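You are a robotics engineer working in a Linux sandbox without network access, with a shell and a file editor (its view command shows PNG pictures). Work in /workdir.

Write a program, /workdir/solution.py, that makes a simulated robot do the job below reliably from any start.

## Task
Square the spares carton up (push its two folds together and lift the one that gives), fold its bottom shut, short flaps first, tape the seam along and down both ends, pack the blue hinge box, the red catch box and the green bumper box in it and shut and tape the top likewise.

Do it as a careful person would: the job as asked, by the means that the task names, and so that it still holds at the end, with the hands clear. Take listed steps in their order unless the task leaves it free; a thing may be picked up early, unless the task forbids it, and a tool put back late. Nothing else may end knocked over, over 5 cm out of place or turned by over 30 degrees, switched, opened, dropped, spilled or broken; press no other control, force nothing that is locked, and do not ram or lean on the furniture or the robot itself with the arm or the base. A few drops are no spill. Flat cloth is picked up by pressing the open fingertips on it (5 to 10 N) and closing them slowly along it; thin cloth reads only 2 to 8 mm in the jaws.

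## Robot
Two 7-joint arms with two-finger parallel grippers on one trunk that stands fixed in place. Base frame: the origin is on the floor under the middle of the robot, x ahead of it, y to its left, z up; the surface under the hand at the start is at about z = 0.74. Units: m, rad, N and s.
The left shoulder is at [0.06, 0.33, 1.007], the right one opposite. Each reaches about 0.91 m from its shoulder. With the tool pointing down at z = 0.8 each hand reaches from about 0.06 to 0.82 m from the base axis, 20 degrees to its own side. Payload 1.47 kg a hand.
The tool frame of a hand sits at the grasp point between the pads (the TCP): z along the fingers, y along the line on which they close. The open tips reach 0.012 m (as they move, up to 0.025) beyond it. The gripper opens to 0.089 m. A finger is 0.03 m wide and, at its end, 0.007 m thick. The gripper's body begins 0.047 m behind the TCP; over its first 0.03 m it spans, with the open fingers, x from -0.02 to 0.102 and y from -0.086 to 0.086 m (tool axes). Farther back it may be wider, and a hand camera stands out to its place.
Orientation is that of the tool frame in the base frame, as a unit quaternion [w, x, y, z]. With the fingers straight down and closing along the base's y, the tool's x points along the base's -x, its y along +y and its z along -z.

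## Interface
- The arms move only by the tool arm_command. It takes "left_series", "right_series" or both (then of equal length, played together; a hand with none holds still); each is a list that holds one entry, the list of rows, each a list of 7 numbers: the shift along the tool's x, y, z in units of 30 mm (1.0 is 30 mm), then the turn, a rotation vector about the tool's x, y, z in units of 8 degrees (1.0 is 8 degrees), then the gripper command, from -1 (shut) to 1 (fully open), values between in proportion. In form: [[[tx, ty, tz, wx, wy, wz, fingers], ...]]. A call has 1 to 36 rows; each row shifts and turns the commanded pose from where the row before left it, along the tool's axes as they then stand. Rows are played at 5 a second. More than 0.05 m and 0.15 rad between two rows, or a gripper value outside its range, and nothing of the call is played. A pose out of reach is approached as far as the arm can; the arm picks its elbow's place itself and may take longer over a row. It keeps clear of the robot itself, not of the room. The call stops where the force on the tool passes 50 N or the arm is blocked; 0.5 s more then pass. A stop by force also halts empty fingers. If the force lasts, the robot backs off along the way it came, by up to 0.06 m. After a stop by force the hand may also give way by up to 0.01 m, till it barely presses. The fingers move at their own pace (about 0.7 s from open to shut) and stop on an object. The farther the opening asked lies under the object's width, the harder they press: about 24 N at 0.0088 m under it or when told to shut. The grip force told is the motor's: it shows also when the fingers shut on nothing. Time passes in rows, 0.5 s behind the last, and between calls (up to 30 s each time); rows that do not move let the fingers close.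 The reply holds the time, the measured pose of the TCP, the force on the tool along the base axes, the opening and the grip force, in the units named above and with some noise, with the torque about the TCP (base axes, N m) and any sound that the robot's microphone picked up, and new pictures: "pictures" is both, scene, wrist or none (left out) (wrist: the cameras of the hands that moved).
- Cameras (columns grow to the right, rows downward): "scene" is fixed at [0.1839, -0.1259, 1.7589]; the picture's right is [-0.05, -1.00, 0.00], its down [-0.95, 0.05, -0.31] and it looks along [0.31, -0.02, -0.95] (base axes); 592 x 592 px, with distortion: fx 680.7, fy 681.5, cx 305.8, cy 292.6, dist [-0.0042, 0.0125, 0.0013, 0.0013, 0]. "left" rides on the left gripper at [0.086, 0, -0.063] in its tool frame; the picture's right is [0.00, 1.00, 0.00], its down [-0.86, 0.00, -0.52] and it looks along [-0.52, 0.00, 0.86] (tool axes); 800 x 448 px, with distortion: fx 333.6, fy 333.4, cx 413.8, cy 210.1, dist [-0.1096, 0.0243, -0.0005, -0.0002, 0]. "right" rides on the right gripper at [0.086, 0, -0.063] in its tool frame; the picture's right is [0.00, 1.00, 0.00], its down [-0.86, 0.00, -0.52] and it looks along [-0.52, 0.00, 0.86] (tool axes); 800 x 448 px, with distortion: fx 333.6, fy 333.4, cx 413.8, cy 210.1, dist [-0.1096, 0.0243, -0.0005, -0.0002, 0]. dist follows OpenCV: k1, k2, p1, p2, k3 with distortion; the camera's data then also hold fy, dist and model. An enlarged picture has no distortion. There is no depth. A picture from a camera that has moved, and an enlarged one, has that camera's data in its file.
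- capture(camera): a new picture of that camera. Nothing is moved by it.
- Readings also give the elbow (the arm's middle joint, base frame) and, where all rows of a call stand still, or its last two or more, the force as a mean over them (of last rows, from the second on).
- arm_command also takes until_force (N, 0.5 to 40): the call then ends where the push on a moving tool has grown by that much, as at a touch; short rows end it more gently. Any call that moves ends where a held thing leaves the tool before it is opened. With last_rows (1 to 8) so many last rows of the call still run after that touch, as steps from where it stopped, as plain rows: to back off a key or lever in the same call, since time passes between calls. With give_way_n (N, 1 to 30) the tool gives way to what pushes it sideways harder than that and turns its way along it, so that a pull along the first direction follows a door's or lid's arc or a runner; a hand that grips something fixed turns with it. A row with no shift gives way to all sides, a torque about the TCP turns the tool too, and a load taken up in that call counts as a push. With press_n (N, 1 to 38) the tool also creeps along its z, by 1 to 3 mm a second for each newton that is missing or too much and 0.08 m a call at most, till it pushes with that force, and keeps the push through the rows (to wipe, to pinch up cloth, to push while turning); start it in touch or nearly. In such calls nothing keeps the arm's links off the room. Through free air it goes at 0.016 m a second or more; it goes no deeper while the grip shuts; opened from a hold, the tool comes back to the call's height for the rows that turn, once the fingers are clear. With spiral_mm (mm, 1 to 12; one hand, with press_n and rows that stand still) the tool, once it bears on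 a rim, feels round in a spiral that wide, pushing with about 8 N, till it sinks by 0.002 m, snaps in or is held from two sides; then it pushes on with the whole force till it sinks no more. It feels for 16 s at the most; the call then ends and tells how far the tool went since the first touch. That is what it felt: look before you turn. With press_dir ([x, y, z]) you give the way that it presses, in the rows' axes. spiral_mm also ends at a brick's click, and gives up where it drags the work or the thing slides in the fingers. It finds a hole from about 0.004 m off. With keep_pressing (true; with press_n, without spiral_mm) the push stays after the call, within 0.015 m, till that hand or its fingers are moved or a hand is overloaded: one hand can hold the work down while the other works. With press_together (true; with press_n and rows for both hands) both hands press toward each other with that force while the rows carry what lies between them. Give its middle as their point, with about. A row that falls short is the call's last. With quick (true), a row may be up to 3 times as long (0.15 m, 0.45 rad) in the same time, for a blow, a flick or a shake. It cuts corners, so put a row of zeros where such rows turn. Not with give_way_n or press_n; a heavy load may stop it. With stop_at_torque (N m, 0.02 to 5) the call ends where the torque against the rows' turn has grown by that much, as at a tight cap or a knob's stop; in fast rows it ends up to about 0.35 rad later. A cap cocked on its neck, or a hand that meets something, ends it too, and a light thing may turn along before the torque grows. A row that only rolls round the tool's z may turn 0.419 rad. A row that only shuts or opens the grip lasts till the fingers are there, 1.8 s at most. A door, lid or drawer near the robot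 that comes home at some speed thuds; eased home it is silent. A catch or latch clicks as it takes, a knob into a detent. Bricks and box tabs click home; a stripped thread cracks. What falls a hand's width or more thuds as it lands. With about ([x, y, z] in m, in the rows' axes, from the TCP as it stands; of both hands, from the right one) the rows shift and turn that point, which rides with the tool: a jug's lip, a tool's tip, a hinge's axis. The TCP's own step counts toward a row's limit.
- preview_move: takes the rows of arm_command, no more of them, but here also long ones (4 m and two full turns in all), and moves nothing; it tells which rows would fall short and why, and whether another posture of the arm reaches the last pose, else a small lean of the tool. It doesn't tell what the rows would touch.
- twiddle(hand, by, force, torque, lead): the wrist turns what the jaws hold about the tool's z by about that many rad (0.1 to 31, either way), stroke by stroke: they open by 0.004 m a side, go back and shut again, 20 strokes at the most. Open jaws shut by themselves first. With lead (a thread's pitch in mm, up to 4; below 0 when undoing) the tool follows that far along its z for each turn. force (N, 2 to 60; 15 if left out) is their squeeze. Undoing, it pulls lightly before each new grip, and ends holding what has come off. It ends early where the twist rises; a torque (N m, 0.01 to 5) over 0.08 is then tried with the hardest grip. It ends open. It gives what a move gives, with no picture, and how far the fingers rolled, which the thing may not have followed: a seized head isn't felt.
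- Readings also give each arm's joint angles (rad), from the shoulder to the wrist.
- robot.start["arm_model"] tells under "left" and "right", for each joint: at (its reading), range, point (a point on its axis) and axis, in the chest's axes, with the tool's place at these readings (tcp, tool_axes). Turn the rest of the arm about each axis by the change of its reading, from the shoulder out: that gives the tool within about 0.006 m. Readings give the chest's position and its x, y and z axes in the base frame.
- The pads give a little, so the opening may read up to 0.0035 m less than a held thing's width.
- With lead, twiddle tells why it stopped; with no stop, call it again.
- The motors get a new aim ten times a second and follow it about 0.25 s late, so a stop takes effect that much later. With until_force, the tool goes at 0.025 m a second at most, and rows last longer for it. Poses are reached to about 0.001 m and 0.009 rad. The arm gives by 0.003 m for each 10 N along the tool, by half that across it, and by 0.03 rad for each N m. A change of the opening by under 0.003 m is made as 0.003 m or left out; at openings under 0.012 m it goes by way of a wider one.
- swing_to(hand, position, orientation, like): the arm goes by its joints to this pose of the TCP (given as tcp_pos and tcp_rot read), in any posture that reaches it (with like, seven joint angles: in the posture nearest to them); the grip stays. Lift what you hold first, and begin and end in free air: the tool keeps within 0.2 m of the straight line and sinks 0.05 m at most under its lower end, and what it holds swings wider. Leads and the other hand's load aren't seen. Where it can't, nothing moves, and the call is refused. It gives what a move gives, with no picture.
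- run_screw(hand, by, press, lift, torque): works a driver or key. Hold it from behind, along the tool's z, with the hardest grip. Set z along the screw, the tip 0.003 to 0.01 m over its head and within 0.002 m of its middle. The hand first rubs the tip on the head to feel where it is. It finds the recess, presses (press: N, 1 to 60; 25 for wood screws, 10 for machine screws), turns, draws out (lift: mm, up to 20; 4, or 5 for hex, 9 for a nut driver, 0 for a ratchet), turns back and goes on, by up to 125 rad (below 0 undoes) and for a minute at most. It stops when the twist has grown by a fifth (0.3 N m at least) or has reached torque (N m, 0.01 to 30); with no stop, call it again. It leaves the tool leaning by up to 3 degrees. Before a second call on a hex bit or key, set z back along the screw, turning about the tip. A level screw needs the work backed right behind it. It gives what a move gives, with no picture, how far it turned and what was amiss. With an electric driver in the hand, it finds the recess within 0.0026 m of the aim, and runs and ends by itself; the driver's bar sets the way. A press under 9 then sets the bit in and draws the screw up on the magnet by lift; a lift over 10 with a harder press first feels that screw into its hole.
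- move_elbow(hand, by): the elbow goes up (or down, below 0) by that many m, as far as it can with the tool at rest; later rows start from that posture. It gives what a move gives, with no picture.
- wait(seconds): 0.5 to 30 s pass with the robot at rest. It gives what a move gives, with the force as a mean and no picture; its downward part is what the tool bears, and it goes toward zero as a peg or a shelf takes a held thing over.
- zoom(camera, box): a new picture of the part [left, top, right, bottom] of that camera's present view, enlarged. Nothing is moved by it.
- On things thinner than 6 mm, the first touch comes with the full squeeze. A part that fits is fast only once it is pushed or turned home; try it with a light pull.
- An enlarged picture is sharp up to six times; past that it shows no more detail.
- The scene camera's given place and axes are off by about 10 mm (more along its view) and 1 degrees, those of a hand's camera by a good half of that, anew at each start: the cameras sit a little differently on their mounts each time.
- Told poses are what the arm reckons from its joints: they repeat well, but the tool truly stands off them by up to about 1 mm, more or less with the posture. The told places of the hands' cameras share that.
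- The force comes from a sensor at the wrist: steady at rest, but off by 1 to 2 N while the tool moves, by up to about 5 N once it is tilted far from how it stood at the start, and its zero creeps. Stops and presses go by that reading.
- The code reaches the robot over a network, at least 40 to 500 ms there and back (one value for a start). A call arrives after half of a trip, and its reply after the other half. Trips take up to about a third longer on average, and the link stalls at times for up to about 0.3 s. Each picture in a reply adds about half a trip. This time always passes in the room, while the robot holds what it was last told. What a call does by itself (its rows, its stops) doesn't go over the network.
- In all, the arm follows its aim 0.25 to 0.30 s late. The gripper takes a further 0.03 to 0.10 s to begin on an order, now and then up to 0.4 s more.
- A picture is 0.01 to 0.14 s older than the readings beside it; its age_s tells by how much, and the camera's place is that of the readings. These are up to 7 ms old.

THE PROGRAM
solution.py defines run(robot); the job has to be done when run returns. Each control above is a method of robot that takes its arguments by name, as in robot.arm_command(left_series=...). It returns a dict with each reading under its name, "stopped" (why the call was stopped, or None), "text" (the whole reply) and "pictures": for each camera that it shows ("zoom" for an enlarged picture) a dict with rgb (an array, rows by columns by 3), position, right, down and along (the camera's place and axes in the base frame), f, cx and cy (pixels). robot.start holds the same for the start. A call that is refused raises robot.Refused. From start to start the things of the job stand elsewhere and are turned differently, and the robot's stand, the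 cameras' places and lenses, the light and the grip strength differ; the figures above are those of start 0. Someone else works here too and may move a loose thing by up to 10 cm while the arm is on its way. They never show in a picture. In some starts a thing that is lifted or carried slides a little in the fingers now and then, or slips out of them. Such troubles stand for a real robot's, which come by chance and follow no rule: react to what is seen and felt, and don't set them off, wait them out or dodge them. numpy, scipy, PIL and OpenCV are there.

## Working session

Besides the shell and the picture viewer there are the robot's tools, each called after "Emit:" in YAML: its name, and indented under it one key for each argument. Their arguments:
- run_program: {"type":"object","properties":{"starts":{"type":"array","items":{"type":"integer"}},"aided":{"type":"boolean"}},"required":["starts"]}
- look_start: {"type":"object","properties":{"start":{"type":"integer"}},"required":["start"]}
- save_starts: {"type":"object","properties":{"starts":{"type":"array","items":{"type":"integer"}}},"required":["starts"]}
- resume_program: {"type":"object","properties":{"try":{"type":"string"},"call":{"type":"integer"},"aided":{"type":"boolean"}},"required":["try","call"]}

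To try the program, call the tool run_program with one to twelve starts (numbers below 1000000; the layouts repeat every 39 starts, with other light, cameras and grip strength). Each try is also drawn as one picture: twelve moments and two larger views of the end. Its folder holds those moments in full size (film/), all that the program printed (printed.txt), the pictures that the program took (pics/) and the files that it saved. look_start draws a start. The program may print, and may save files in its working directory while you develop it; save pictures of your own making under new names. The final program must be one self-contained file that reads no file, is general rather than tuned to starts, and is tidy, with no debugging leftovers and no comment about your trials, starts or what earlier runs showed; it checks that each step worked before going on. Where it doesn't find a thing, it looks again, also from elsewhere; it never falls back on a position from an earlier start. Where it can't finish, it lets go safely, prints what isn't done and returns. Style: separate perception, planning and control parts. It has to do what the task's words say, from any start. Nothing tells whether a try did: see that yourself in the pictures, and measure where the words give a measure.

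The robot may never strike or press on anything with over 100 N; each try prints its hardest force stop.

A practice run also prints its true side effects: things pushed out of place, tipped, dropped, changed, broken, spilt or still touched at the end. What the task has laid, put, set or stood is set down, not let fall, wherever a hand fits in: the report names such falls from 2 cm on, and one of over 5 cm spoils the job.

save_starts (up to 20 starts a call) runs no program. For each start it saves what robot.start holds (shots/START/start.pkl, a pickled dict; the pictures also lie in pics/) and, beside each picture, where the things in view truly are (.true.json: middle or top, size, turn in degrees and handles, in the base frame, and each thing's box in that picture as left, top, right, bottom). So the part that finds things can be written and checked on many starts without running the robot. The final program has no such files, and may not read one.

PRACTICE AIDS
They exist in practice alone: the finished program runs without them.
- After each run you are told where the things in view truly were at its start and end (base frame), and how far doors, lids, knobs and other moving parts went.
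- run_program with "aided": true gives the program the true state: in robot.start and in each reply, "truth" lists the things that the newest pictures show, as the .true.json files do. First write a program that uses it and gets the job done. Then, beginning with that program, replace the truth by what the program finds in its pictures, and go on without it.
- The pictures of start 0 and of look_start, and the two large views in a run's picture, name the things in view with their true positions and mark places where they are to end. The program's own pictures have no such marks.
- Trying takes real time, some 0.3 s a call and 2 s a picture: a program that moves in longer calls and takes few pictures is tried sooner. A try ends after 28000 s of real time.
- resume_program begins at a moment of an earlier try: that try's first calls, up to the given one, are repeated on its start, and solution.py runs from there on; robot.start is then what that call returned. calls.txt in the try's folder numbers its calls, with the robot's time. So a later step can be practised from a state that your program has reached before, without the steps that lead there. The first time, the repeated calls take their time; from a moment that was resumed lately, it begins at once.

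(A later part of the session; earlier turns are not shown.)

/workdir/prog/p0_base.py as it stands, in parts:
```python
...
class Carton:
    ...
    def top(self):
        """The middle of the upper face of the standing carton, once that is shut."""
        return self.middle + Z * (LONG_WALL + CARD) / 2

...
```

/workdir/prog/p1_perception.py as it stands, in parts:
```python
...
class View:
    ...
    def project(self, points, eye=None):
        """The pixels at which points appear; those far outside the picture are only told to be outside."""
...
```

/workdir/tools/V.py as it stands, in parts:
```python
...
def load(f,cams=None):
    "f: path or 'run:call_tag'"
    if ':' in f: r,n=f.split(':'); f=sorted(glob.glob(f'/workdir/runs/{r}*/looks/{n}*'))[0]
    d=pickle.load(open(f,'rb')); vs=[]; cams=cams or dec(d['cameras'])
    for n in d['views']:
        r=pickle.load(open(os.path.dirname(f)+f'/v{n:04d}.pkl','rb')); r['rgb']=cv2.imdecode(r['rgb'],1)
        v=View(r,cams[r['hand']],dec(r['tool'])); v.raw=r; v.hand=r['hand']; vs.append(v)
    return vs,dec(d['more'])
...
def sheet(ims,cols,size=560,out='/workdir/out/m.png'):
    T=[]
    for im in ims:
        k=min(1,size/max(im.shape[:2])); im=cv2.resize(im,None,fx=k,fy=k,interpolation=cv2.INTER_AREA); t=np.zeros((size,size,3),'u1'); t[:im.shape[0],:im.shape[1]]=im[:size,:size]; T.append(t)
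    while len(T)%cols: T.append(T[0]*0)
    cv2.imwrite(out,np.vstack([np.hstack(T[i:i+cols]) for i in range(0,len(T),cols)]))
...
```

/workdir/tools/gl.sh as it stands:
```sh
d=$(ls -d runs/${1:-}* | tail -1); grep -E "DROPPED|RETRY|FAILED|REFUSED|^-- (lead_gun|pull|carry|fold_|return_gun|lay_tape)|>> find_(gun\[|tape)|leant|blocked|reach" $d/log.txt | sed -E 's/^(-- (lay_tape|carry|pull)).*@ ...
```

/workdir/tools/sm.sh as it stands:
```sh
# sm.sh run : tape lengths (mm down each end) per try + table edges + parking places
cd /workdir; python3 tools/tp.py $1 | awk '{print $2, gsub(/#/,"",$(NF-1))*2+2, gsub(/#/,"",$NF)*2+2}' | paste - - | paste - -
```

Emit:
run_program:
  starts: [199,202,215,222,226,195,196,197]
  aided: true

```text
start 199: the program ran to its end; ended at 1048 s after 458 calls; force stops 0; side effects: none; picture: runs/092_start199/film.png
truly, at the start (base frame, m): spares carton middle [0.627, -0.221, 0.742], turned -123.0 degrees; blue hinge box middle [0.532, 0.1, 0.758], turned -135.0 degrees; spares carton inside top [0.589, -0.197, 0.813], turned -123.0 degrees; red catch box middle [0.611, -0.026, 0.759], turned 26.0 degrees; green bumper box middle [0.818, 0.024, 0.754], turned 15.0 degrees; spares carton right wall middle [0.535, -0.365, 0.744], turned to 2.0 degrees (shut 90.0, open 0.0); spares carton right bottom flap middle [0.466, -0.32, 0.744], turned to -0.0 degrees (shut 90.0, open 0.0); spares carton back wall middle [0.552, -0.339, 0.751], turned to 178.0 degrees (shut 90.0, open 0.0); spares carton back bottom flap middle [0.479, -0.293, 0.751], turned to 0.0 degrees (shut 90.0, open 0.0); spares carton back top flap middle [0.624, -0.386, 0.751], turned to 0.0 degrees (shut 90.0, open 0.0); red tape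 gun middle [0.567, -0.576, 0.769], turned 23.0 degrees; spares carton front bottom flap middle [0.554, -0.175, 0.742], turned to 0.0 degrees (shut 90.0, open 0.0); spares carton left wall middle [0.643, -0.196, 0.748], turned to 2.0 degrees (shut 90.0, open 0.0); spares carton left bottom flap middle [0.574, -0.152, 0.748], turned to 0.0 degrees (shut 90.0, open 0.0); spares carton front top flap middle [0.7, -0.268, 0.742], turned to 0.0 degrees (shut 90.0, open 0.0); spares carton left top flap middle [0.713, -0.24, 0.748], turned to 0.0 degrees (shut 90.0, open 0.0)
truly, at the end (base frame, m): spares carton middle [0.512, -0.234, 0.792], turned -128.0 degrees; spares carton inside top [0.455, -0.189, 0.748], turned -128.0 degrees; red catch box middle [0.407, -0.248, 0.766], turned 142.0 degrees; spares carton right top flap middle [0.413, -0.242, 0.839], turned to 90.0 degrees (shut 90.0, open 0.0); spares carton right wall middle [0.392, -0.27, 0.792], turned to 89.0 degrees (shut 90.0, open 0.0); spares carton front top flap middle [0.484, -0.212, 0.843], turned to 90.3 degrees (shut 90.0, open 0.0); spares carton back top flap middle [0.425, -0.169, 0.843], turned to 90.3 degrees (shut 90.0, open 0.0); spares carton left top flap middle [0.496, -0.138, 0.839], turned to 90.0 degrees (shut 90.0, open 0.0); red tape gun middle [0.568, -0.576, 0.769], turned 23.0 degrees; spares carton back wall middle [0.397, -0.147, 0.792], turned to 91.0 degrees (shut 90.0, open 0.0); spares carton front bottom flap middle [0.484, -0.212, 0.742], turned to 90.0 degrees (shut 90.0, open 0.0); spares carton back bottom flap middle [0.425, -0.169, 0.742], turned to 90.0 degrees (shut 90.0, open 0.0); spares carton left wall middle [0.517, -0.11, 0.792], turned to 89.0 degrees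 (shut 90.0, open 0.0); spares carton left bottom flap middle [0.496, -0.138, 0.745], turned to 89.7 degrees (shut 90.0, open 0.0)
truly, parts that move: spares carton right wall turns from 90 (shut) to 0 (open) degrees: 2 at the start, 2 to 135 on the way, 89 at the end; spares carton right bottom flap turns from 90 (shut) to 0 (open) degrees: -0 at the start, -0 to 149.7 on the way, 89.7 at the end; spares carton back wall turns from 90 (shut) to 0 (open) degrees: 178 at the start, 45 to 178 on the way, 91 at the end; spares carton back bottom flap turns from 90 (shut) to 0 (open) degrees: 0 at the start, 0 to 90.4 on the way, 90 at the end; spares carton back top flap turns from 90 (shut) to 0 (open) degrees: 0 at the start, -89.3 to 90.3 on the way, 90.3 at the end; spares carton front bottom flap turns from 90 (shut) to 0 (open) degrees: 0 at the start, -0.1 to 90.3 on the way, 90 at the end; spares carton left wall turns from 90 (shut) to 0 (open) degrees: 2 at the start, 2 to 135 on the way, 89 at the end; spares carton left bottom flap turns from 90 (shut) to 0 (open) degrees: 0 at the start, 0 to 145.7 on the way, 89.7 at the end
retry @48 a hand lost what it held | square_carton>park_boxes><genexpr>>park_box>put_box>go_over>go_over>rise
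finished @458

start 202: the program ran to its end; ended at 1536 s after 750 calls; force stops 0; side effects: none; picture: runs/092_start202/film.png
truly, at the start (base frame, m): spares carton middle [0.633, -0.063, 0.742], turned -97.0 degrees; blue hinge box middle [0.511, 0.124, 0.758], turned 103.0 degrees; spares carton inside top [0.589, -0.058, 0.813], turned -97.0 degrees; red catch box middle [0.803, 0.006, 0.759], turned 106.0 degrees; green bumper box middle [0.7, 0.162, 0.754], turned -70.0 degrees; spares carton back bottom flap middle [0.531, -0.192, 0.751], turned to 0.0 degrees (shut 90.0, open 0.0); spares carton right bottom flap middle [0.532, -0.223, 0.744], turned to -0.0 degrees (shut 90.0, open 0.0); spares carton front bottom flap middle [0.547, -0.053, 0.742], turned to 0.0 degrees (shut 90.0, open 0.0); spares carton left bottom flap middle [0.555, -0.024, 0.748], turned to 0.0 degrees (shut 90.0, open 0.0); spares carton back wall middle [0.617, -0.202, 0.751], turned to 178.0 degrees (shut 90.0, open 0.0); spares carton left wall middle [0.637, -0.033, 0.748], turned to 2.0 degrees (shut 90.0, open 0.0)
truly, at the end (base frame, m): spares carton middle [0.491, -0.22, 0.792], turned -127.0 degrees; blue hinge box middle [0.473, -0.12, 0.765], turned 141.0 degrees; spares carton inside top [0.434, -0.177, 0.748], turned -127.0 degrees; green bumper box middle [0.428, -0.181, 0.758], turned -38.0 degrees; spares carton right top flap middle [0.392, -0.23, 0.839], turned to 90.0 degrees (shut 90.0, open 0.0); spares carton right wall middle [0.371, -0.259, 0.792], turned to 88.9 degrees (shut 90.0, open 0.0); spares carton front top flap middle [0.462, -0.199, 0.843], turned to 90.3 degrees (shut 90.0, open 0.0); spares carton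 back top flap middle [0.403, -0.157, 0.843], turned to 90.3 degrees (shut 90.0, open 0.0); spares carton left top flap middle [0.473, -0.125, 0.839], turned to 90.0 degrees (shut 90.0, open 0.0); red tape gun middle [0.607, -0.528, 0.769], turned 21.0 degrees; spares carton back wall middle [0.375, -0.135, 0.792], turned to 91.1 degrees (shut 90.0, open 0.0); spares carton front bottom flap middle [0.462, -0.199, 0.742], turned to 90.0 degrees (shut 90.0, open 0.0); spares carton back bottom flap middle [0.403, -0.157, 0.742], turned to 90.0 degrees (shut 90.0, open 0.0); spares carton left wall middle [0.495, -0.097, 0.792], turned to 88.9 degrees (shut 90.0, open 0.0); spares carton left bottom flap middle [0.473, -0.125, 0.745], turned to 89.7 degrees (shut 90.0, open 0.0)
truly, parts that move: spares carton back bottom flap turns from 90 (shut) to 0 (open) degrees: 0 at the start, 0 to 90.4 on the way, 90 at the end; spares carton right bottom flap turns from 90 (shut) to 0 (open) degrees: -0 at the start, -0 to 141.2 on the way, 89.7 at the end; spares carton front bottom flap turns from 90 (shut) to 0 (open) degrees: 0 at the start, 0 to 90.4 on the way, 90 at the end; spares carton left bottom flap turns from 90 (shut) to 0 (open) degrees: 0 at the start, 0 to 156.3 on the way, 89.7 at the end; spares carton back wall turns from 90 (shut) to 0 (open) degrees: 178 at the start, 45 to 178 on the way, 91.1 at the end; spares carton left wall turns from 90 (shut) to 0 (open) degrees: 2 at the start, 2 to 135 on the way, 88.9 at the end; spares carton back top flap turns from 90 (shut) to 0 (open) degrees: 0 at the start, -87.2 to 90.4 on the way, 90.3 at the end; spares carton left top flap turns from 90 (shut) to 0 (open) degrees: 0 at the start, 0 to 140.9 on the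 way, 90 at the end
retry @157 a hand lost what it held | seal>tape>travel
retry @297 a hand lost what it held | seal>tape>travel
retry @662 the tape does not run along the seam and down both ends | seal
finished @750

start 215: the program ran to its end; ended at 641 s after 288 calls; force stops 0; side effects: none; picture: runs/092_start215/film.png
truly, at the start (base frame, m): blue hinge box middle [0.728, 0.09, 0.758], turned -43.0 degrees; spares carton inside top [0.645, -0.143, 0.813], turned -133.0 degrees; red catch box middle [0.608, 0.208, 0.759], turned 163.0 degrees; green bumper box middle [0.889, 0.268, 0.754], turned 23.0 degrees; spares carton back bottom flap middle [0.519, -0.217, 0.751], turned to 0.0 degrees (shut 90.0, open 0.0); spares carton right bottom flap middle [0.501, -0.241, 0.744], turned to -0.0 degrees (shut 90.0, open 0.0); spares carton back wall middle [0.582, -0.276, 0.751], turned to 178.0 degrees (shut 90.0, open 0.0); spares carton back top flap middle [0.645, -0.335, 0.751], turned to 0.0 degrees (shut 90.0, open 0.0); spares carton front bottom flap middle [0.615, -0.115, 0.742], turned to 0.0 degrees (shut 90.0, open 0.0); spares carton left bottom flap middle [0.638, -0.096, 0.748], turned to 0.0 degrees (shut 90.0, open 0.0); spares carton left wall middle [0.698, -0.152, 0.748], turned to 2.0 degrees (shut 90.0, open 0.0); spares carton front top flap middle [0.741, -0.233, 0.742], turned to 0.0 degrees (shut 90.0, open 0.0); spares carton left top flap middle [0.758, -0.209, 0.748], turned to 0.0 degrees (shut 90.0, open 0.0)
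truly, at the end (base frame, m): spares carton middle [0.388, -0.136, 0.861], turned -126.0 degrees; blue hinge box middle [0.728, 0.09, 0.758], turned -43.0 degrees; spares carton inside top [0.446, -0.178, 0.906], turned -126.0 degrees; red catch box middle [0.606, 0.32, 0.759], turned -170.0 degrees; green bumper box middle [0.739, 0.319, 0.754], turned 56.0 degrees; spares carton front bottom flap middle [0.412, -0.153, 0.933], turned to 53.2 degrees (shut 90.0, open 0.0); spares carton back bottom flap middle [0.477, -0.209, 0.934], turned to 53.1 degrees (shut 90.0, open 0.0); spares carton left bottom flap middle [0.482, -0.127, 0.908], turned to 89.6 degrees (shut 90.0, open 0.0); spares carton right bottom flap middle [0.407, -0.235, 0.909], turned to 88.7 degrees (shut 90.0, open 0.0); spares carton left wall middle [0.505, -0.099, 0.861], turned to 87.3 degrees (shut 90.0, open 0.0); spares carton right wall middle [0.384, -0.263, 0.861], turned to 87.3 degrees (shut 90.0, open 0.0); spares carton back wall middle [0.5, -0.226, 0.861], turned to 92.7 degrees (shut 90.0, open 0.0); spares carton left top flap middle [0.505, -0.099, 0.779], turned to 0.0 degrees (shut 90.0, open 0.0); spares carton right top flap middle [0.384, -0.263, 0.779], turned to -0.1 degrees (shut 90.0, open 0.0); spares carton back top flap middle [0.5, -0.225, 0.775], turned to 1.6 degrees (shut 90.0, open 0.0); red tape gun middle [0.901, -0.473, 0.769], turned -7.0 degrees
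truly, parts that move: spares carton back bottom flap turns from 90 (shut) to 0 (open) degrees: 0 at the start, 0 to 90.3 on the way, 53.1 at the end; spares carton right bottom flap turns from 90 (shut) to 0 (open) degrees: -0 at the start, -0 to 146.2 on the way, 88.7 at the end; spares carton back wall turns from 90 (shut) to 0 (open) degrees: 178 at the start, 45 to 178 on the way, 92.7 at the end; spares carton back top flap turns from 90 (shut) to 0 (open) degrees: 0 at the start, 0 to 4.7 on the way, 1.6 at the end; spares carton front bottom flap turns from 90 (shut) to 0 (open) degrees: 0 at the start, -0.1 to 90.3 on the way, 53.2 at the end; spares carton left bottom flap turns from 90 (shut) to 0 (open) degrees: 0 at the start, 0 to 148 on the way, 89.6 at the end; spares carton left wall turns from 90 (shut) to 0 (open) degrees: 2 at the start, 2 to 135 on the way, 87.3 at the end; spares carton front top flap turns from 90 (shut) to 0 (open) degrees: 0 at the start, -2.4 to 1.9 on the way, 0.1 at the end
retry @141 a hand could not reach | seal>pick_gun>see_gun>move
retry @172 a hand could not reach | seal>pick_gun>see_gun>move
retry @200 a hand could not reach | seal>pick_gun>see_gun>move
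retry @230 a hand could not reach | seal>pick_gun>see_gun>move
retry @256 a hand could not reach | seal>pick_gun>see_gun>move
retry @285 a hand could not reach | seal>pick_gun>see_gun>move
FAILED Failure('a hand could not reach') seal>pick_gun>see_gun>move

start 222: the program ran to its end; ended at 1014 s after 404 calls; force stops 0; side effects: none; picture: runs/092_start222/film.png
truly, at the start (base frame, m): spares carton middle [0.617, -0.058, 0.742], turned -98.0 degrees; blue hinge box middle [0.556, 0.104, 0.758], turned -161.0 degrees; spares carton inside top [0.573, -0.051, 0.813], turned -98.0 degrees; red catch box middle [0.861, 0.175, 0.759], turned 128.0 degrees; green bumper box middle [0.701, 0.103, 0.754], turned -158.0 degrees; spares carton back bottom flap middle [0.511, -0.184, 0.751], turned to 0.0 degrees (shut 90.0, open 0.0); spares carton front bottom flap middle [0.531, -0.045, 0.742], turned to 0.0 degrees (shut 90.0, open 0.0); spares carton back wall middle [0.597, -0.196, 0.751], turned to 178.0 degrees (shut 90.0, open 0.0); spares carton left bottom flap middle [0.54, -0.016, 0.748], turned to 0.0 degrees (shut 90.0, open 0.0); spares carton left wall middle [0.621, -0.028, 0.748], turned to 2.0 degrees (shut 90.0, open 0.0); spares carton back top flap middle [0.682, -0.209, 0.751], turned to 0.0 degrees (shut 90.0, open 0.0); spares carton front top flap middle [0.702, -0.07, 0.742], turned to 0.0 degrees (shut 90.0, open 0.0); spares carton left top flap middle [0.703, -0.04, 0.748], turned to 0.0 degrees (shut 90.0, open 0.0); red tape gun middle [0.608, -0.409, 0.769], turned 13.0 degrees
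truly, at the end (base frame, m): spares carton middle [0.514, -0.235, 0.792], turned -128.0 degrees; spares carton right top flap middle [0.416, -0.244, 0.839], turned to 90.0 degrees (shut 90.0, open 0.0); spares carton right wall middle [0.394, -0.272, 0.792], turned to 89.0 degrees (shut 90.0, open 0.0); spares carton front top flap middle [0.486, -0.213, 0.843], turned to 90.3 degrees (shut 90.0, open 0.0); spares carton back top flap middle [0.428, -0.17, 0.843], turned to 90.3 degrees (shut 90.0, open 0.0); spares carton left top flap middle [0.498, -0.14, 0.839], turned to 90.0 degrees (shut 90.0, open 0.0); red tape gun middle [0.612, -0.408, 0.769], turned 14.0 degrees; spares carton back wall middle [0.4, -0.148, 0.792], turned to 91.0 degrees (shut 90.0, open 0.0); spares carton left wall middle [0.519, -0.112, 0.792], turned to 89.0 degrees (shut 90.0, open 0.0)
truly, parts that move: spares carton back bottom flap turns from 90 (shut) to 0 (open) degrees: 0 at the start, 0 to 90.4 on the way, 90 at the end; spares carton front bottom flap turns from 90 (shut) to 0 (open) degrees: 0 at the start, 0 to 90.3 on the way, 90 at the end; spares carton back wall turns from 90 (shut) to 0 (open) degrees: 178 at the start, 45.8 to 178 on the way, 91 at the end; spares carton left bottom flap turns from 90 (shut) to 0 (open) degrees: 0 at the start, 0 to 143 on the way, 89.7 at the end; spares carton left wall turns from 90 (shut) to 0 (open) degrees: 2 at the start, 2 to 134.2 on the way, 89 at the end; spares carton back top flap turns from 90 (shut) to 0 (open) degrees: 0 at the start, -88.2 to 90.3 on the way, 90.3 at the end; spares carton front top flap turns from 90 (shut) to 0 (open) degrees: 0 at the start, -89.6 to 90.3 on the way, 90.3 at the end; spares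 carton left top flap turns from 90 (shut) to 0 (open) degrees: 0 at the start, 0 to 140.9 on the way, 90 at the end
finished @404

start 226: the program ran to its end; ended at 1072 s after 447 calls; force stops 0; side effects: none; picture: runs/092_start226/film.png
truly, at the start (base frame, m): spares carton middle [0.648, -0.191, 0.742], turned -147.0 degrees; blue hinge box middle [0.82, 0.027, 0.758], turned -56.0 degrees; spares carton inside top [0.624, -0.154, 0.813], turned -147.0 degrees; red catch box middle [0.687, 0.077, 0.759], turned -120.0 degrees; green bumper box middle [0.819, 0.179, 0.754], turned -146.0 degrees; spares carton back bottom flap middle [0.483, -0.194, 0.751], turned to 0.0 degrees (shut 90.0, open 0.0); spares carton right bottom flap middle [0.46, -0.214, 0.744], turned to -0.0 degrees (shut 90.0, open 0.0); spares carton back wall middle [0.53, -0.267, 0.751], turned to 178.0 degrees (shut 90.0, open 0.0); spares carton front bottom flap middle [0.601, -0.119, 0.742], turned to 0.0 degrees (shut 90.0, open 0.0); spares carton back top flap middle [0.577, -0.339, 0.751], turned to 0.0 degrees (shut 90.0, open 0.0); spares carton left bottom flap middle [0.629, -0.106, 0.748], turned to 0.0 degrees (shut 90.0, open 0.0); spares carton left wall middle [0.673, -0.175, 0.748], turned to 2.0 degrees (shut 90.0, open 0.0); spares carton front top flap middle [0.694, -0.264, 0.742], turned to 0.0 degrees (shut 90.0, open 0.0); spares carton left top flap middle [0.718, -0.244, 0.748], turned to 0.0 degrees (shut 90.0, open 0.0)
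truly, at the end (base frame, m): spares carton middle [0.512, -0.234, 0.792], turned -128.0 degrees; blue hinge box middle [0.495, -0.129, 0.765], turned -37.0 degrees; spares carton inside top [0.456, -0.19, 0.748], turned -128.0 degrees; spares carton right top flap middle [0.414, -0.243, 0.839], turned to 90.0 degrees (shut 90.0, open 0.0); spares carton right wall middle [0.392, -0.271, 0.792], turned to 89.0 degrees (shut 90.0, open 0.0); spares carton front top flap middle [0.484, -0.212, 0.843], turned to 90.3 degrees (shut 90.0, open 0.0); spares carton back top flap middle [0.426, -0.17, 0.843], turned to 90.3 degrees (shut 90.0, open 0.0); spares carton left top flap middle [0.496, -0.139, 0.839], turned to 90.0 degrees (shut 90.0, open 0.0); spares carton back wall middle [0.397, -0.148, 0.792], turned to 91.0 degrees (shut 90.0, open 0.0); spares carton front bottom flap middle [0.484, -0.212, 0.742], turned to 90.0 degrees (shut 90.0, open 0.0); spares carton back bottom flap middle [0.426, -0.17, 0.742], turned to 90.0 degrees (shut 90.0, open 0.0); spares carton left wall middle [0.517, -0.11, 0.792], turned to 89.0 degrees (shut 90.0, open 0.0); spares carton left bottom flap middle [0.496, -0.139, 0.745], turned to 89.7 degrees (shut 90.0, open 0.0)
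truly, parts that move: spares carton back bottom flap turns from 90 (shut) to 0 (open) degrees: 0 at the start, 0 to 90.4 on the way, 90 at the end; spares carton right bottom flap turns from 90 (shut) to 0 (open) degrees: -0 at the start, -0 to 159.5 on the way, 89.7 at the end; spares carton back wall turns from 90 (shut) to 0 (open) degrees: 178 at the start, 45 to 178 on the way, 91 at the end; spares carton front bottom flap turns from 90 (shut) to 0 (open) degrees: 0 at the start, -0.1 to 90.3 on the way, 90 at the end; spares carton back top flap turns from 90 (shut) to 0 (open) degrees: 0 at the start, -88.5 to 90.3 on the way, 90.3 at the end; spares carton left bottom flap turns from 90 (shut) to 0 (open) degrees: 0 at the start, 0 to 146.8 on the way, 89.7 at the end; spares carton left wall turns from 90 (shut) to 0 (open) degrees: 2 at the start, 2 to 135 on the way, 89 at the end; spares carton front top flap turns from 90 (shut) to 0 (open) degrees: 0 at the start, -88.7 to 90.3 on the way, 90.3 at the end
retry @53 a hand lost what it held | square_carton>park_boxes><genexpr>>park_box>put_box>go_over>go_over>rise
finished @447

start 195: the program ran to its end; ended at 259 s after 121 calls; force stops 0; side effects: none; picture: runs/092_start195/film.png
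truly, at the start (base frame, m): spares carton middle [0.454, -0.173, 0.742], turned 161.0 degrees; blue hinge box middle [0.481, 0.006, 0.758], turned -152.0 degrees; spares carton inside top [0.468, -0.13, 0.813], turned 161.0 degrees; red catch box middle [0.578, 0.165, 0.759], turned 147.0 degrees; green bumper box middle [0.65, -0.047, 0.754], turned 19.0 degrees; spares carton left top flap middle [0.456, -0.26, 0.748], turned to 0.0 degrees (shut 90.0, open 0.0); spares carton front top flap middle [0.426, -0.254, 0.742], turned to 0.0 degrees (shut 90.0, open 0.0); spares carton left wall middle [0.482, -0.182, 0.748], turned to 2.0 degrees (shut 90.0, open 0.0); spares carton back top flap middle [0.293, -0.209, 0.751], turned to 0.0 degrees (shut 90.0, open 0.0); spares carton left bottom flap middle [0.509, -0.104, 0.748], turned to 0.0 degrees (shut 90.0, open 0.0); spares carton back wall middle [0.321, -0.127, 0.751], turned to 178.0 degrees (shut 90.0, open 0.0); spares carton front bottom flap middle [0.481, -0.091, 0.742], turned to 0.0 degrees (shut 90.0, open 0.0); spares carton back bottom flap middle [0.349, -0.046, 0.751], turned to 0.0 degrees (shut 90.0, open 0.0); red tape gun middle [0.528, -0.631, 0.769], turned 34.0 degrees; leaflet middle [0.842, -0.264, 0.873], turned -79.0 degrees
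truly, at the end (base frame, m): spares carton middle [0.454, -0.173, 0.742], turned 161.0 degrees; blue hinge box middle [0.411, 0.245, 0.758], turned -125.0 degrees; spares carton inside top [0.468, -0.13, 0.813], turned 161.0 degrees; red catch box middle [0.696, 0.245, 0.759], turned -80.0 degrees; green bumper box middle [0.695, 0.124, 0.754], turned 100.0 degrees; spares carton back top flap middle [0.293, -0.209, 0.751], turned to 0.0 degrees (shut 90.0, open 0.0); spares carton back bottom flap middle [0.349, -0.046, 0.751], turned to 0.0 degrees (shut 90.0, open 0.0); spares carton front bottom flap middle [0.481, -0.091, 0.742], turned to 0.0 degrees (shut 90.0, open 0.0); spares carton front top flap middle [0.426, -0.254, 0.742], turned to 0.0 degrees (shut 90.0, open 0.0); spares carton left bottom flap middle [0.509, -0.104, 0.748], turned to 0.0 degrees (shut 90.0, open 0.0); spares carton back wall middle [0.321, -0.127, 0.751], turned to 178.0 degrees (shut 90.0, open 0.0); spares carton left top flap middle [0.456, -0.26, 0.748], turned to 0.0 degrees (shut 90.0, open 0.0); spares carton left wall middle [0.482, -0.182, 0.748], turned to 2.0 degrees (shut 90.0, open 0.0)
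truly, parts that move: spares carton left top flap turns from 90 (shut) to 0 (open) degrees: 0 at the start, 0 to 0 on the way, 0 at the end; spares carton front top flap turns from 90 (shut) to 0 (open) degrees: 0 at the start, 0 to 0 on the way, 0 at the end; spares carton left wall turns from 90 (shut) to 0 (open) degrees: 2 at the start, 2 to 2 on the way, 2 at the end; spares carton back top flap turns from 90 (shut) to 0 (open) degrees: 0 at the start, 0 to 0 on the way, 0 at the end; spares carton left bottom flap turns from 90 (shut) to 0 (open) degrees: 0 at the start, 0 to 0 on the way, 0 at the end; spares carton back wall turns from 90 (shut) to 0 (open) degrees: 178 at the start, 178 to 178 on the way, 178 at the end; spares carton front bottom flap turns from 90 (shut) to 0 (open) degrees: 0 at the start, 0 to 0 on the way, 0 at the end; spares carton back bottom flap turns from 90 (shut) to 0 (open) degrees: 0 at the start, 0 to 0 on the way, 0 at the end
retry @63 a hand could not reach | square_carton>slide_carton>approach>move
retry @74 a hand could not reach | square_carton>slide_carton>approach>move
retry @85 a hand could not reach | square_carton>slide_carton>approach>move
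retry @96 a hand could not reach | square_carton>slide_carton>approach>move
retry @107 a hand could not reach | square_carton>slide_carton>approach>move
retry @118 a hand could not reach | square_carton>slide_carton>approach>move
FAILED Failure('a hand could not reach') square_carton>slide_carton>approach>move

start 196: the program ran to its end; ended at 946 s after 401 calls; force stops 0; side effects: none; picture: runs/092_start196/film.png
truly, at the start (base frame, m): spares carton middle [0.59, -0.112, 0.742], turned -78.0 degrees; blue hinge box middle [0.642, 0.242, 0.758], turned -125.0 degrees; spares carton inside top [0.546, -0.121, 0.813], turned -78.0 degrees; red catch box middle [0.759, 0.272, 0.759], turned 149.0 degrees; green bumper box middle [0.694, 0.061, 0.754], turned 129.0 degrees; spares carton back bottom flap middle [0.534, -0.267, 0.751], turned to 0.0 degrees (shut 90.0, open 0.0); spares carton front bottom flap middle [0.505, -0.13, 0.742], turned to 0.0 degrees (shut 90.0, open 0.0); spares carton left bottom flap middle [0.503, -0.099, 0.748], turned to 0.0 degrees (shut 90.0, open 0.0); spares carton back wall middle [0.618, -0.249, 0.751], turned to 178.0 degrees (shut 90.0, open 0.0); spares carton left wall middle [0.584, -0.083, 0.748], turned to 2.0 degrees (shut 90.0, open 0.0); spares carton back top flap middle [0.703, -0.231, 0.751], turned to 0.0 degrees (shut 90.0, open 0.0); spares carton left top flap middle [0.664, -0.066, 0.748], turned to 0.0 degrees (shut 90.0, open 0.0); spares carton front top flap middle [0.674, -0.094, 0.742], turned to 0.0 degrees (shut 90.0, open 0.0)
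truly, at the end (base frame, m): spares carton middle [0.491, -0.218, 0.792], turned -128.0 degrees; spares carton right top flap middle [0.392, -0.225, 0.839], turned to 90.0 degrees (shut 90.0, open 0.0); spares carton right wall middle [0.37, -0.254, 0.792], turned to 88.9 degrees (shut 90.0, open 0.0); spares carton front top flap middle [0.463, -0.195, 0.843], turned to 90.3 degrees (shut 90.0, open 0.0); spares carton back top flap middle [0.405, -0.152, 0.843], turned to 90.3 degrees (shut 90.0, open 0.0); spares carton left top flap middle [0.475, -0.122, 0.839], turned to 90.0 degrees (shut 90.0, open 0.0); spares carton back wall middle [0.377, -0.13, 0.792], turned to 91.1 degrees (shut 90.0, open 0.0); spares carton left wall middle [0.497, -0.094, 0.792], turned to 88.9 degrees (shut 90.0, open 0.0)
truly, parts that move: spares carton back bottom flap turns from 90 (shut) to 0 (open) degrees: 0 at the start, 0 to 90.3 on the way, 90 at the end; spares carton front bottom flap turns from 90 (shut) to 0 (open) degrees: 0 at the start, 0 to 90.3 on the way, 90 at the end; spares carton left bottom flap turns from 90 (shut) to 0 (open) degrees: 0 at the start, 0 to 148.7 on the way, 89.7 at the end; spares carton back wall turns from 90 (shut) to 0 (open) degrees: 178 at the start, 45.4 to 178 on the way, 91.1 at the end; spares carton left wall turns from 90 (shut) to 0 (open) degrees: 2 at the start, 2 to 134.6 on the way, 88.9 at the end; spares carton back top flap turns from 90 (shut) to 0 (open) degrees: 0 at the start, -88.2 to 90.3 on the way, 90.3 at the end; spares carton left top flap turns from 90 (shut) to 0 (open) degrees: 0 at the start, 0 to 140.9 on the way, 90 at the end; spares carton front top flap turns from 90 (shut) to 0 (open) degrees: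 0 at the start, -87.6 to 90.3 on the way, 90.3 at the end
finished @401

start 197: the program ran to its end; ended at 910 s after 418 calls; force stops 0; side effects: none; picture: runs/092_start197/film.png
truly, at the start (base frame, m): spares carton middle [0.549, -0.235, 0.742], turned -137.0 degrees; blue hinge box middle [0.638, 0.032, 0.758], turned -37.0 degrees; spares carton inside top [0.519, -0.202, 0.813], turned -137.0 degrees; red catch box middle [0.712, 0.138, 0.759], turned -170.0 degrees; green bumper box middle [0.511, 0.075, 0.754], turned -41.0 degrees; spares carton back bottom flap middle [0.388, -0.267, 0.751], turned to 0.0 degrees (shut 90.0, open 0.0); spares carton right bottom flap middle [0.369, -0.29, 0.744], turned to -0.0 degrees (shut 90.0, open 0.0); spares carton back wall middle [0.447, -0.33, 0.751], turned to 178.0 degrees (shut 90.0, open 0.0); spares carton front bottom flap middle [0.49, -0.171, 0.742], turned to 0.0 degrees (shut 90.0, open 0.0); spares carton left bottom flap middle [0.515, -0.154, 0.748], turned to 0.0 degrees (shut 90.0, open 0.0); spares carton left wall middle [0.571, -0.214, 0.748], turned to 2.0 degrees (shut 90.0, open 0.0); spares carton back top flap middle [0.506, -0.393, 0.751], turned to 0.0 degrees (shut 90.0, open 0.0); spares carton front top flap middle [0.608, -0.298, 0.742], turned to 0.0 degrees (shut 90.0, open 0.0); spares carton left top flap middle [0.628, -0.274, 0.748], turned to 0.0 degrees (shut 90.0, open 0.0)
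truly, at the end (base frame, m): spares carton middle [0.511, -0.235, 0.792], turned -127.0 degrees; spares carton right top flap middle [0.413, -0.244, 0.839], turned to 90.0 degrees (shut 90.0, open 0.0); spares carton right wall middle [0.392, -0.273, 0.792], turned to 89.0 degrees (shut 90.0, open 0.0); spares carton front top flap middle [0.483, -0.213, 0.843], turned to 90.2 degrees (shut 90.0, open 0.0); spares carton back top flap middle [0.424, -0.171, 0.843], turned to 90.3 degrees (shut 90.0, open 0.0); spares carton left top flap middle [0.494, -0.14, 0.839], turned to 90.0 degrees (shut 90.0, open 0.0); spares carton back wall middle [0.396, -0.149, 0.792], turned to 91.0 degrees (shut 90.0, open 0.0); spares carton left wall middle [0.516, -0.111, 0.792], turned to 89.0 degrees (shut 90.0, open 0.0)
truly, parts that move: spares carton back bottom flap turns from 90 (shut) to 0 (open) degrees: 0 at the start, 0 to 90.4 on the way, 90 at the end; spares carton right bottom flap turns from 90 (shut) to 0 (open) degrees: -0 at the start, -0 to 159.2 on the way, 89.7 at the end; spares carton back wall turns from 90 (shut) to 0 (open) degrees: 178 at the start, 45 to 178 on the way, 91 at the end; spares carton front bottom flap turns from 90 (shut) to 0 (open) degrees: 0 at the start, -0.1 to 90.3 on the way, 90 at the end; spares carton left bottom flap turns from 90 (shut) to 0 (open) degrees: 0 at the start, 0 to 138.3 on the way, 89.7 at the end; spares carton left wall turns from 90 (shut) to 0 (open) degrees: 2 at the start, 2 to 135 on the way, 89 at the end; spares carton back top flap turns from 90 (shut) to 0 (open) degrees: 0 at the start, -88 to 90.3 on the way, 90.3 at the end; spares carton front top flap turns from 90 (shut) to 0 (open) degrees: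 0 at the start, -87.7 to 90.3 on the way, 90.2 at the end
finished @418
```

```bash
cd /workdir; grep -E "find_gun|reach" runs/092_start215/log.txt | head -8 | cut -c1-330; echo; grep -E -B5 -m1 "RETRY" runs/092_start195/log.txt | cut -c1-360; grep "^-- slide" runs/092_start195/log.txt | head -1; grep -E "find_flat" runs/092_start195/log.txt; grep -A8 "^-- slide" runs/071_start117/log.txt | head -24 | cut -c1-200;  grep -E "find_flat" runs/071_start117/log.txt
```

```text
  >> find_gun[6] gun (0.9197,-0.4993,0.7690) h50.0 s=0.69 ERR (18.7,-26.3) h57.0  4.6s
[141] 324s x8 |l F(0.7,-1.1,18.2) |r F(0.5,-0.1,0.1) e(35,-98,116) !! right hand out of reach, : row 2 (row 2: the arm is stretched; short by 0.026 m and 0.0 rad) rq(-0.56,1.14,0.22,0.37,0.60,1.46,-1.36) el(0.31,-0.47,1.08)
!!!! RETRY Failure('a hand could not reach') seal>pick_gun>see_gun>move
[172] 387s x8 |l F(-1.2,-1.4,20.5) |r F(0.7,-0.1,0.7) e(36,-96,117) !! right hand out of reach, : row 2 (row 2: the arm is stretched; short by 0.024 m and 0.0 rad) rq(-0.56,1.14,0.20,0.37,0.62,1.45,-1.36) el(0.31,-0.47,1.08)
!!!! RETRY Failure('a hand could not reach') seal>pick_gun>see_gun>move
[200] 446s x8 |l F(-0.4,-2.0,19.4) |r F(1.1,0.0,0.0) e(36,-97,118) !! right hand out of reach, : row 2 (row 2: the arm is stretched; short by 0.027 m and 0.0 rad) rq(-0.53,1.15,0.04,0.34,0.77,1.49,-1.38) el(0.31,-0.47,1.08)
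!!!! RETRY Failure('a hand could not reach') seal>pick_gun>see_gun>move
[230] 511s x8 |l F(-0.8,-1.9,19.6) |r F(1.0,-0.2,0.1) e(33,-98,118) !! right hand out of reach, : row 2 (row 2: the arm is stretched; short by 0.027 m and 0.0 rad) rq(-0.52,1.12,0.01,0.38,0.80,1.48,-1.40) el(0.31,-0.47,1.09)

-- slide_carton lying (0.5651,-0.0654) h206.1 a2.0 (0,0,0,0,0,0,0,0) @59
[60] 139s x1 |l F(0.7,-0.2,-0.4)
[61] 142s x10 |l F(0.2,-0.2,-0.2) e(-0,1,-1) |r F(-1.0,0.1,-0.6)
[62] 143s x3 |l F(0.1,-0.1,-0.3) |r F(-0.8,-0.1,-0.9)
[63] 145s x9 |l F(0.3,0.1,-0.1) e(-1,-0,20) |r F(-0.8,0.2,-0.6) e(-0,0,27) !! right hand out of reach, : row 4 (row 4: the arm would meet the robot's body; short by 0.005 m and 0.0 rad) rq(0.38,-0.46,-0.01,3.16,0.43,0.07,0.34) el(-0.02,-0.36,1.29)
!!!! RETRY Failure('a hand could not reach') square_carton>slide_carton>approach>move
-- slide_carton lying (0.5651,-0.0654) h206.1 a2.0 (0,0,0,0,0,0,0,0) @59
  >> find_flat_carton[6] lying (0.4518,-0.1722) h161.1 a2.0 (-0,0,0,0,-0,0,-0,-0) s=0.89 ERR (1.8,0.4) h0.1 a-0.3 true(0,0,0,0) 7.4s
-- slide_carton lying (0.5651,-0.0653) h206.1 a2.0 (0,0,0,0,0,0,0,0) @59
[60] 130s x1 |l F(0.0,-0.3,0.4)
[61] 133s x12 |l F(-0.1,-0.7,0.3) e(-0,1,1) |r F(0.2,0.2,-0.1)
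[62] 134s x3 |l F(0.0,-0.7,0.2) |r F(0.1,0.1,0.1)
[63] 137s x9 |l F(-0.2,-0.5,0.1) |r F(0.3,0.2,-0.1)
[64] 138s x2 |l F(0.0,-0.6,0.2) |r F(0.1,0.1,-0.1)
[65] 139s x2 |l F(1.5,-2.0,5.6) e(-1,-0,2) |r F(4.2,3.5,13.0) e(-1,-1,2)
[66] 140s x2 |l F(2.5,-2.8,8.3) e(-1,-0,4) |r F(-0.1,0.5,1.2)
[67] 141s x2 |l F(2.2,-2.6,8.2) e(-1,-0,4) |r F(2.0,2.1,7.8) e(-1,-1,1)
--
-- slide_carton lying (0.5250,-0.0300) h251.0 a2.0 (0,0,0,0,0,0,0,0) @74
[75] 158s x10 |l F(-0.6,0.0,0.3) |r F(-0.0,0.2,-0.1)
[76] 159s x3 |l F(-0.7,-0.3,0.5) |r F(-0.2,0.1,-0.1)
[77] 161s x9 |l F(-0.3,-0.2,0.3) |r F(0.1,0.3,0.1)
[78] 162s x2 |l F(-0.8,-0.2,0.3) |r F(0.1,0.2,-0.1)
[79] 163s x2 |l F(0.4,-1.5,4.7) e(-1,-0,2) |r F(1.8,0.4,7.2)
[80] 164s x2 |l F(1.2,-3.7,9.0) e(-1,1,5) |r F(2.9,0.4,12.8) e(1,-0,2)
[81] 165s x2 |l F(0.6,-2.4,7.2) e(-1,1,4) |r F(1.4,0.6,7.6)
[82] 166s x2 |l F(0.3,-2.8,8.4) e(-1,1,5) |r F(1.4,0.6,7.5)
  >> find_flat_carton[6] lying (0.4517,-0.1736) h161.2 a2.0 (-0,0,0,-0,-0,0,0,-0) s=0.91 ERR (1.5,1.7) h0.2 a-0.3 true(0,0,0,0) 9.9s
```

```bash
cd /workdir; sh tools/gl.sh 092_start202 60 | awk '/find_gun/{l=$0;next}{if(l)print l;l="";print}'; sh tools/sm.sh 092
```

```text
  >> find_gun[6] gun (0.6006,-0.5136) h21.6 s=0.81 ERR (-0.4,-0.6) h0.6 
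-- carry @103
-- fold_short_flaps @120
-- fold_long_flaps @129
  >> find_gun[1] gun (0.6012,-0.5164) h22.8 s=0.72 ERR (0.2,-3.4) h1.8 
!!!! RETRY Failure('a hand lost what it held') seal>tape>travel
-- return_gun @159
  >> find_gun[1] gun (0.4661,-0.3397) h32.7 upside down s=0.57 ERR (-6.9,-3.7) h0.7 
-- carry @174
  >> find_gun[1] gun (0.4676,-0.3395) h32.4 upside down s=0.59 ERR (-5.4,-3.5) h0.4 
-- lead_gun right @192
  >> find_gun[1] gun (0.5797,-0.4813) h-179.9 upside down s=0.77 ERR (4.7,-2.3) h0.1 
-- lead_gun right @213
  >> find_gun[1] gun (0.6023,-0.4853) h0.1 s=0.94 ERR (-0.7,-2.3) h0.1 
-- lead_gun right @232
  >> find_gun[1] gun (0.6013,-0.5174) h22.7 s=0.94 ERR (-0.7,-2.4) h-0.3 
-- carry @255
-- fold_long_flaps @270
  >> find_gun[1] gun (0.6012,-0.5176) h22.7 s=0.93 ERR (-0.8,-2.6) h-0.3 
!!!! RETRY Failure('a hand lost what it held') seal>tape>travel
-- return_gun @299
  >> find_gun[1] gun (0.5724,-0.4773) h11.4 s=0.94 ERR (-0.6,-2.3) h-0.6 
-- carry @317
  >> find_gun[1] gun (0.5721,-0.4773) h11.4 s=0.94 ERR (-0.9,-2.3) h-0.6 
-- lead_gun right @332
  >> find_gun[1] gun (0.6024,-0.5195) h22.6 s=0.94 ERR (-0.6,-1.5) h-0.4 
-- carry @365
-- fold_long_flaps @378
  >> find_gun[1] gun (0.6023,-0.5203) h22.6 s=0.93 ERR (-0.7,-2.3) h-0.4 
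-- lay_tape @408
-- return_gun @442
  >> find_gun[1] gun (0.6043,-0.5241) h22.6 s=0.93
  >> find_tape[3] [0. 0. 0.]
-- carry @459
-- carry @472
-- carry @487
-- fold_short_flaps @569
-- fold_long_flaps @579
  >> find_gun[1] gun (0.6042,-0.5247) h22.5 s=0.93
-- lay_tape @608
-- return_gun @645
  >> find_gun[1] gun (0.6053,-0.5273) h21.6 s=0.94
  >> find_tape[3] [0.182 0.    0.   ]
!!!! RETRY Failure('the tape does not run along the seam and down both ends') seal
-- fold_long_flaps @671
  >> find_gun[1] gun (0.6056,-0.5277) h21.6 s=0.94
-- lay_tape @697
-- return_gun @732
  >> find_gun[1] gun (0.6063,-0.5300) h21.2 s=0.94
  >> find_tape[3] [0. 0. 0.]
bottom 64 64	upright 98 98	bottom 64 62	upright 98 98
bottom 64 64	upright 98 98	bottom 64 60	upright 98 98
upright 98 98	bottom 62 62	upright 98 98	bottom 64 62
upright 98 98		
```

```bash
cd /workdir; awk '/^-- lay_tape/{n++} n==2' runs/092_start202/log.txt | head -44 | grep -v "^--" | sed -E 's/\|l F\([^)]*\)//; s/ g2[0-9.]*\/[0-9]*//' | cut -c1-130; cat > /tmp/t5.py <<'E'
exec(open('/workdir/tools/V.py').read())
fs=sorted(glob.glob('runs/092_start202/looks/*find_tape*')); vs,m=load(fs[1]); ims=[]
for v in vs:
    c=v.project(m['args'][0].top[None])[0].astype(int); im=v.raw['rgb'][...,::-1]
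    ims.append(cv2.resize(im[max(c[1]-130,0):c[1]+130,max(c[0]-130,0):c[0]+130],None,fx=1.6,fy=1.6))
vs,m=load(sorted(glob.glob('runs/092_start215/looks/*find_gun_*'))[0])
for v in vs:
    if v.hand=='right': ims.append(v.raw['rgb'][:,380:,::-1].copy())
sheet(ims,3,420)
E
python3 /tmp/t5.py
```

```text
[609] 1291s x10  |r F(-1.1,0.5,-2.7)
  >> find_gun_hold[1] pose (-0.0595,-0.0170,0.0039) z(0.770,-0.000,-0.638) s=0.92 ERR (-0.3,0.4,0.9) r(0.0,-0.1,-0.0) 0.2s
[611] 1294s x10  |r F(-0.8,0.8,-3.4)
[612] 1295s x2  |r F(-3.0,0.8,-3.3) r(-0.2,0.8,0.1)
[613] 1296s x2  |r F(-4.3,0.7,-2.8) r(-0.2,1.4,0.1)
[614] 1297s x2  |r F(-6.1,0.6,-3.3) e(-2,-0,0) r(-0.2,1.9,0.2) !! heard: rip
[615] 1300s x9  |r F(-6.5,0.3,-3.0) e(-2,0,1) r(-0.4,1.7,0.0) !! heard: rip
[616] 1302s x10  |r F(-1.4,0.4,-2.6)
  >> find_gun_hold[1] pose (-0.0597,-0.0170,0.0040) z(0.775,-0.000,-0.632) s=0.91 ERR (0.1,0.5,0.6) r(0.0,0.1,-0.0) 0.1s
[618] 1304s x8  |r F(-0.6,0.0,3.3) e(1,0,2)
[619] 1306s x2  |r F(0.2,-0.5,9.2) e(1,1,4)
[620] 1306s x2  |r F(0.3,0.2,7.6) e(1,0,3)
[621] 1312s x24  |r F(-2.1,0.0,2.0) e(1,0,2) !! heard: snap
[622] 1313s x2  |r F(-0.7,-0.6,5.4) e(1,0,3) r(-0.5,0.9,-0.2)
[623] 1316s x14  |r F(-2.0,0.2,3.2) e(1,-1,2) r(-0.6,0.6,-0.3)
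[624] 1319s x11  |r F(-2.3,0.4,3.9) e(1,-1,1) r(-0.5,0.7,-0.3)
[625] 1320s x3  |r F(-2.0,0.3,-2.0) e(1,-1,1) r(-0.5,-0.9,-0.3)
  >> find_gun_hold[1] pose (-0.0648,-0.0170,0.0039) z(0.797,-0.000,-0.604) s=0.92 ERR (0.0,0.1,0.6) r(0.0,-0.5,-0.0) 0.1s
[627] 1322s x7  |r F(-1.9,-0.3,-1.9) e(1,-1,1)
[628] 1323s x2  |r F(-2.5,0.1,-1.6) e(1,-1,2)
[629] 1324s x2  |r F(-2.2,0.4,-1.6) e(0,-1,1)
[630] 1325s x2  |r F(1.9,-0.0,-1.4) e(2,-1,2) r(-0.4,-1.2,-0.0) !! heard: rip
[631] 1326s x2  |r F(2.8,-0.2,-1.4) e(3,-1,1) r(-0.3,-1.5,-0.1)
[632] 1327s x2  |r F(4.3,-0.6,-1.4) e(3,-1,2) r(-0.3,-1.6,0.0)
[633] 1330s x7  |r F(4.3,0.1,-0.8) e(3,-1,2) r(-0.1,-1.8,-0.1) !! heard: rip
[634] 1333s x13  |r F(0.2,0.4,-1.8) e(1,-2,1)
[635] 1334s x2  |r F(0.1,0.2,-1.6) e(1,-1,2)
[636] 1335s x2  |r F(0.6,0.4,-2.1) e(1,-1,2)
[637] 1336s x2  |r F(1.4,0.1,-1.4) e(1,-1,1)
[638] 1336s x2  |r F(1.5,0.0,-1.1) e(2,-1,1)
[639] 1338s x2  |r F(2.2,0.1,-0.9) e(2,-1,2)
[640] 1338s x2  |r F(2.2,-0.3,-0.9) e(1,-1,1)
[641] 1340s x2  |r F(2.6,-0.0,-1.0) e(2,-1,2)
[642] 1340s x2  |r F(4.4,0.2,-0.1) e(2,-1,1) r(-0.5,-0.8,-0.1) !! heard: snap
[643] 1343s x12  |r F(-1.2,0.4,-3.2) e(1,-1,1)
[644] 1345s x6  |r F(-1.8,0.4,-3.0)
[645] 1347s x6 
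[646] 1349s x4 |r F(-1.5,0.1,-2.6)
  >> find_gun_hold[1] pose (-0.0657,-0.0170,0.0040) z(0.798,-0.000,-0.603) s=0.92 ERR (0.4,0.3,0.8) r(-0.0,-0.3,0.0) 0.2s
```

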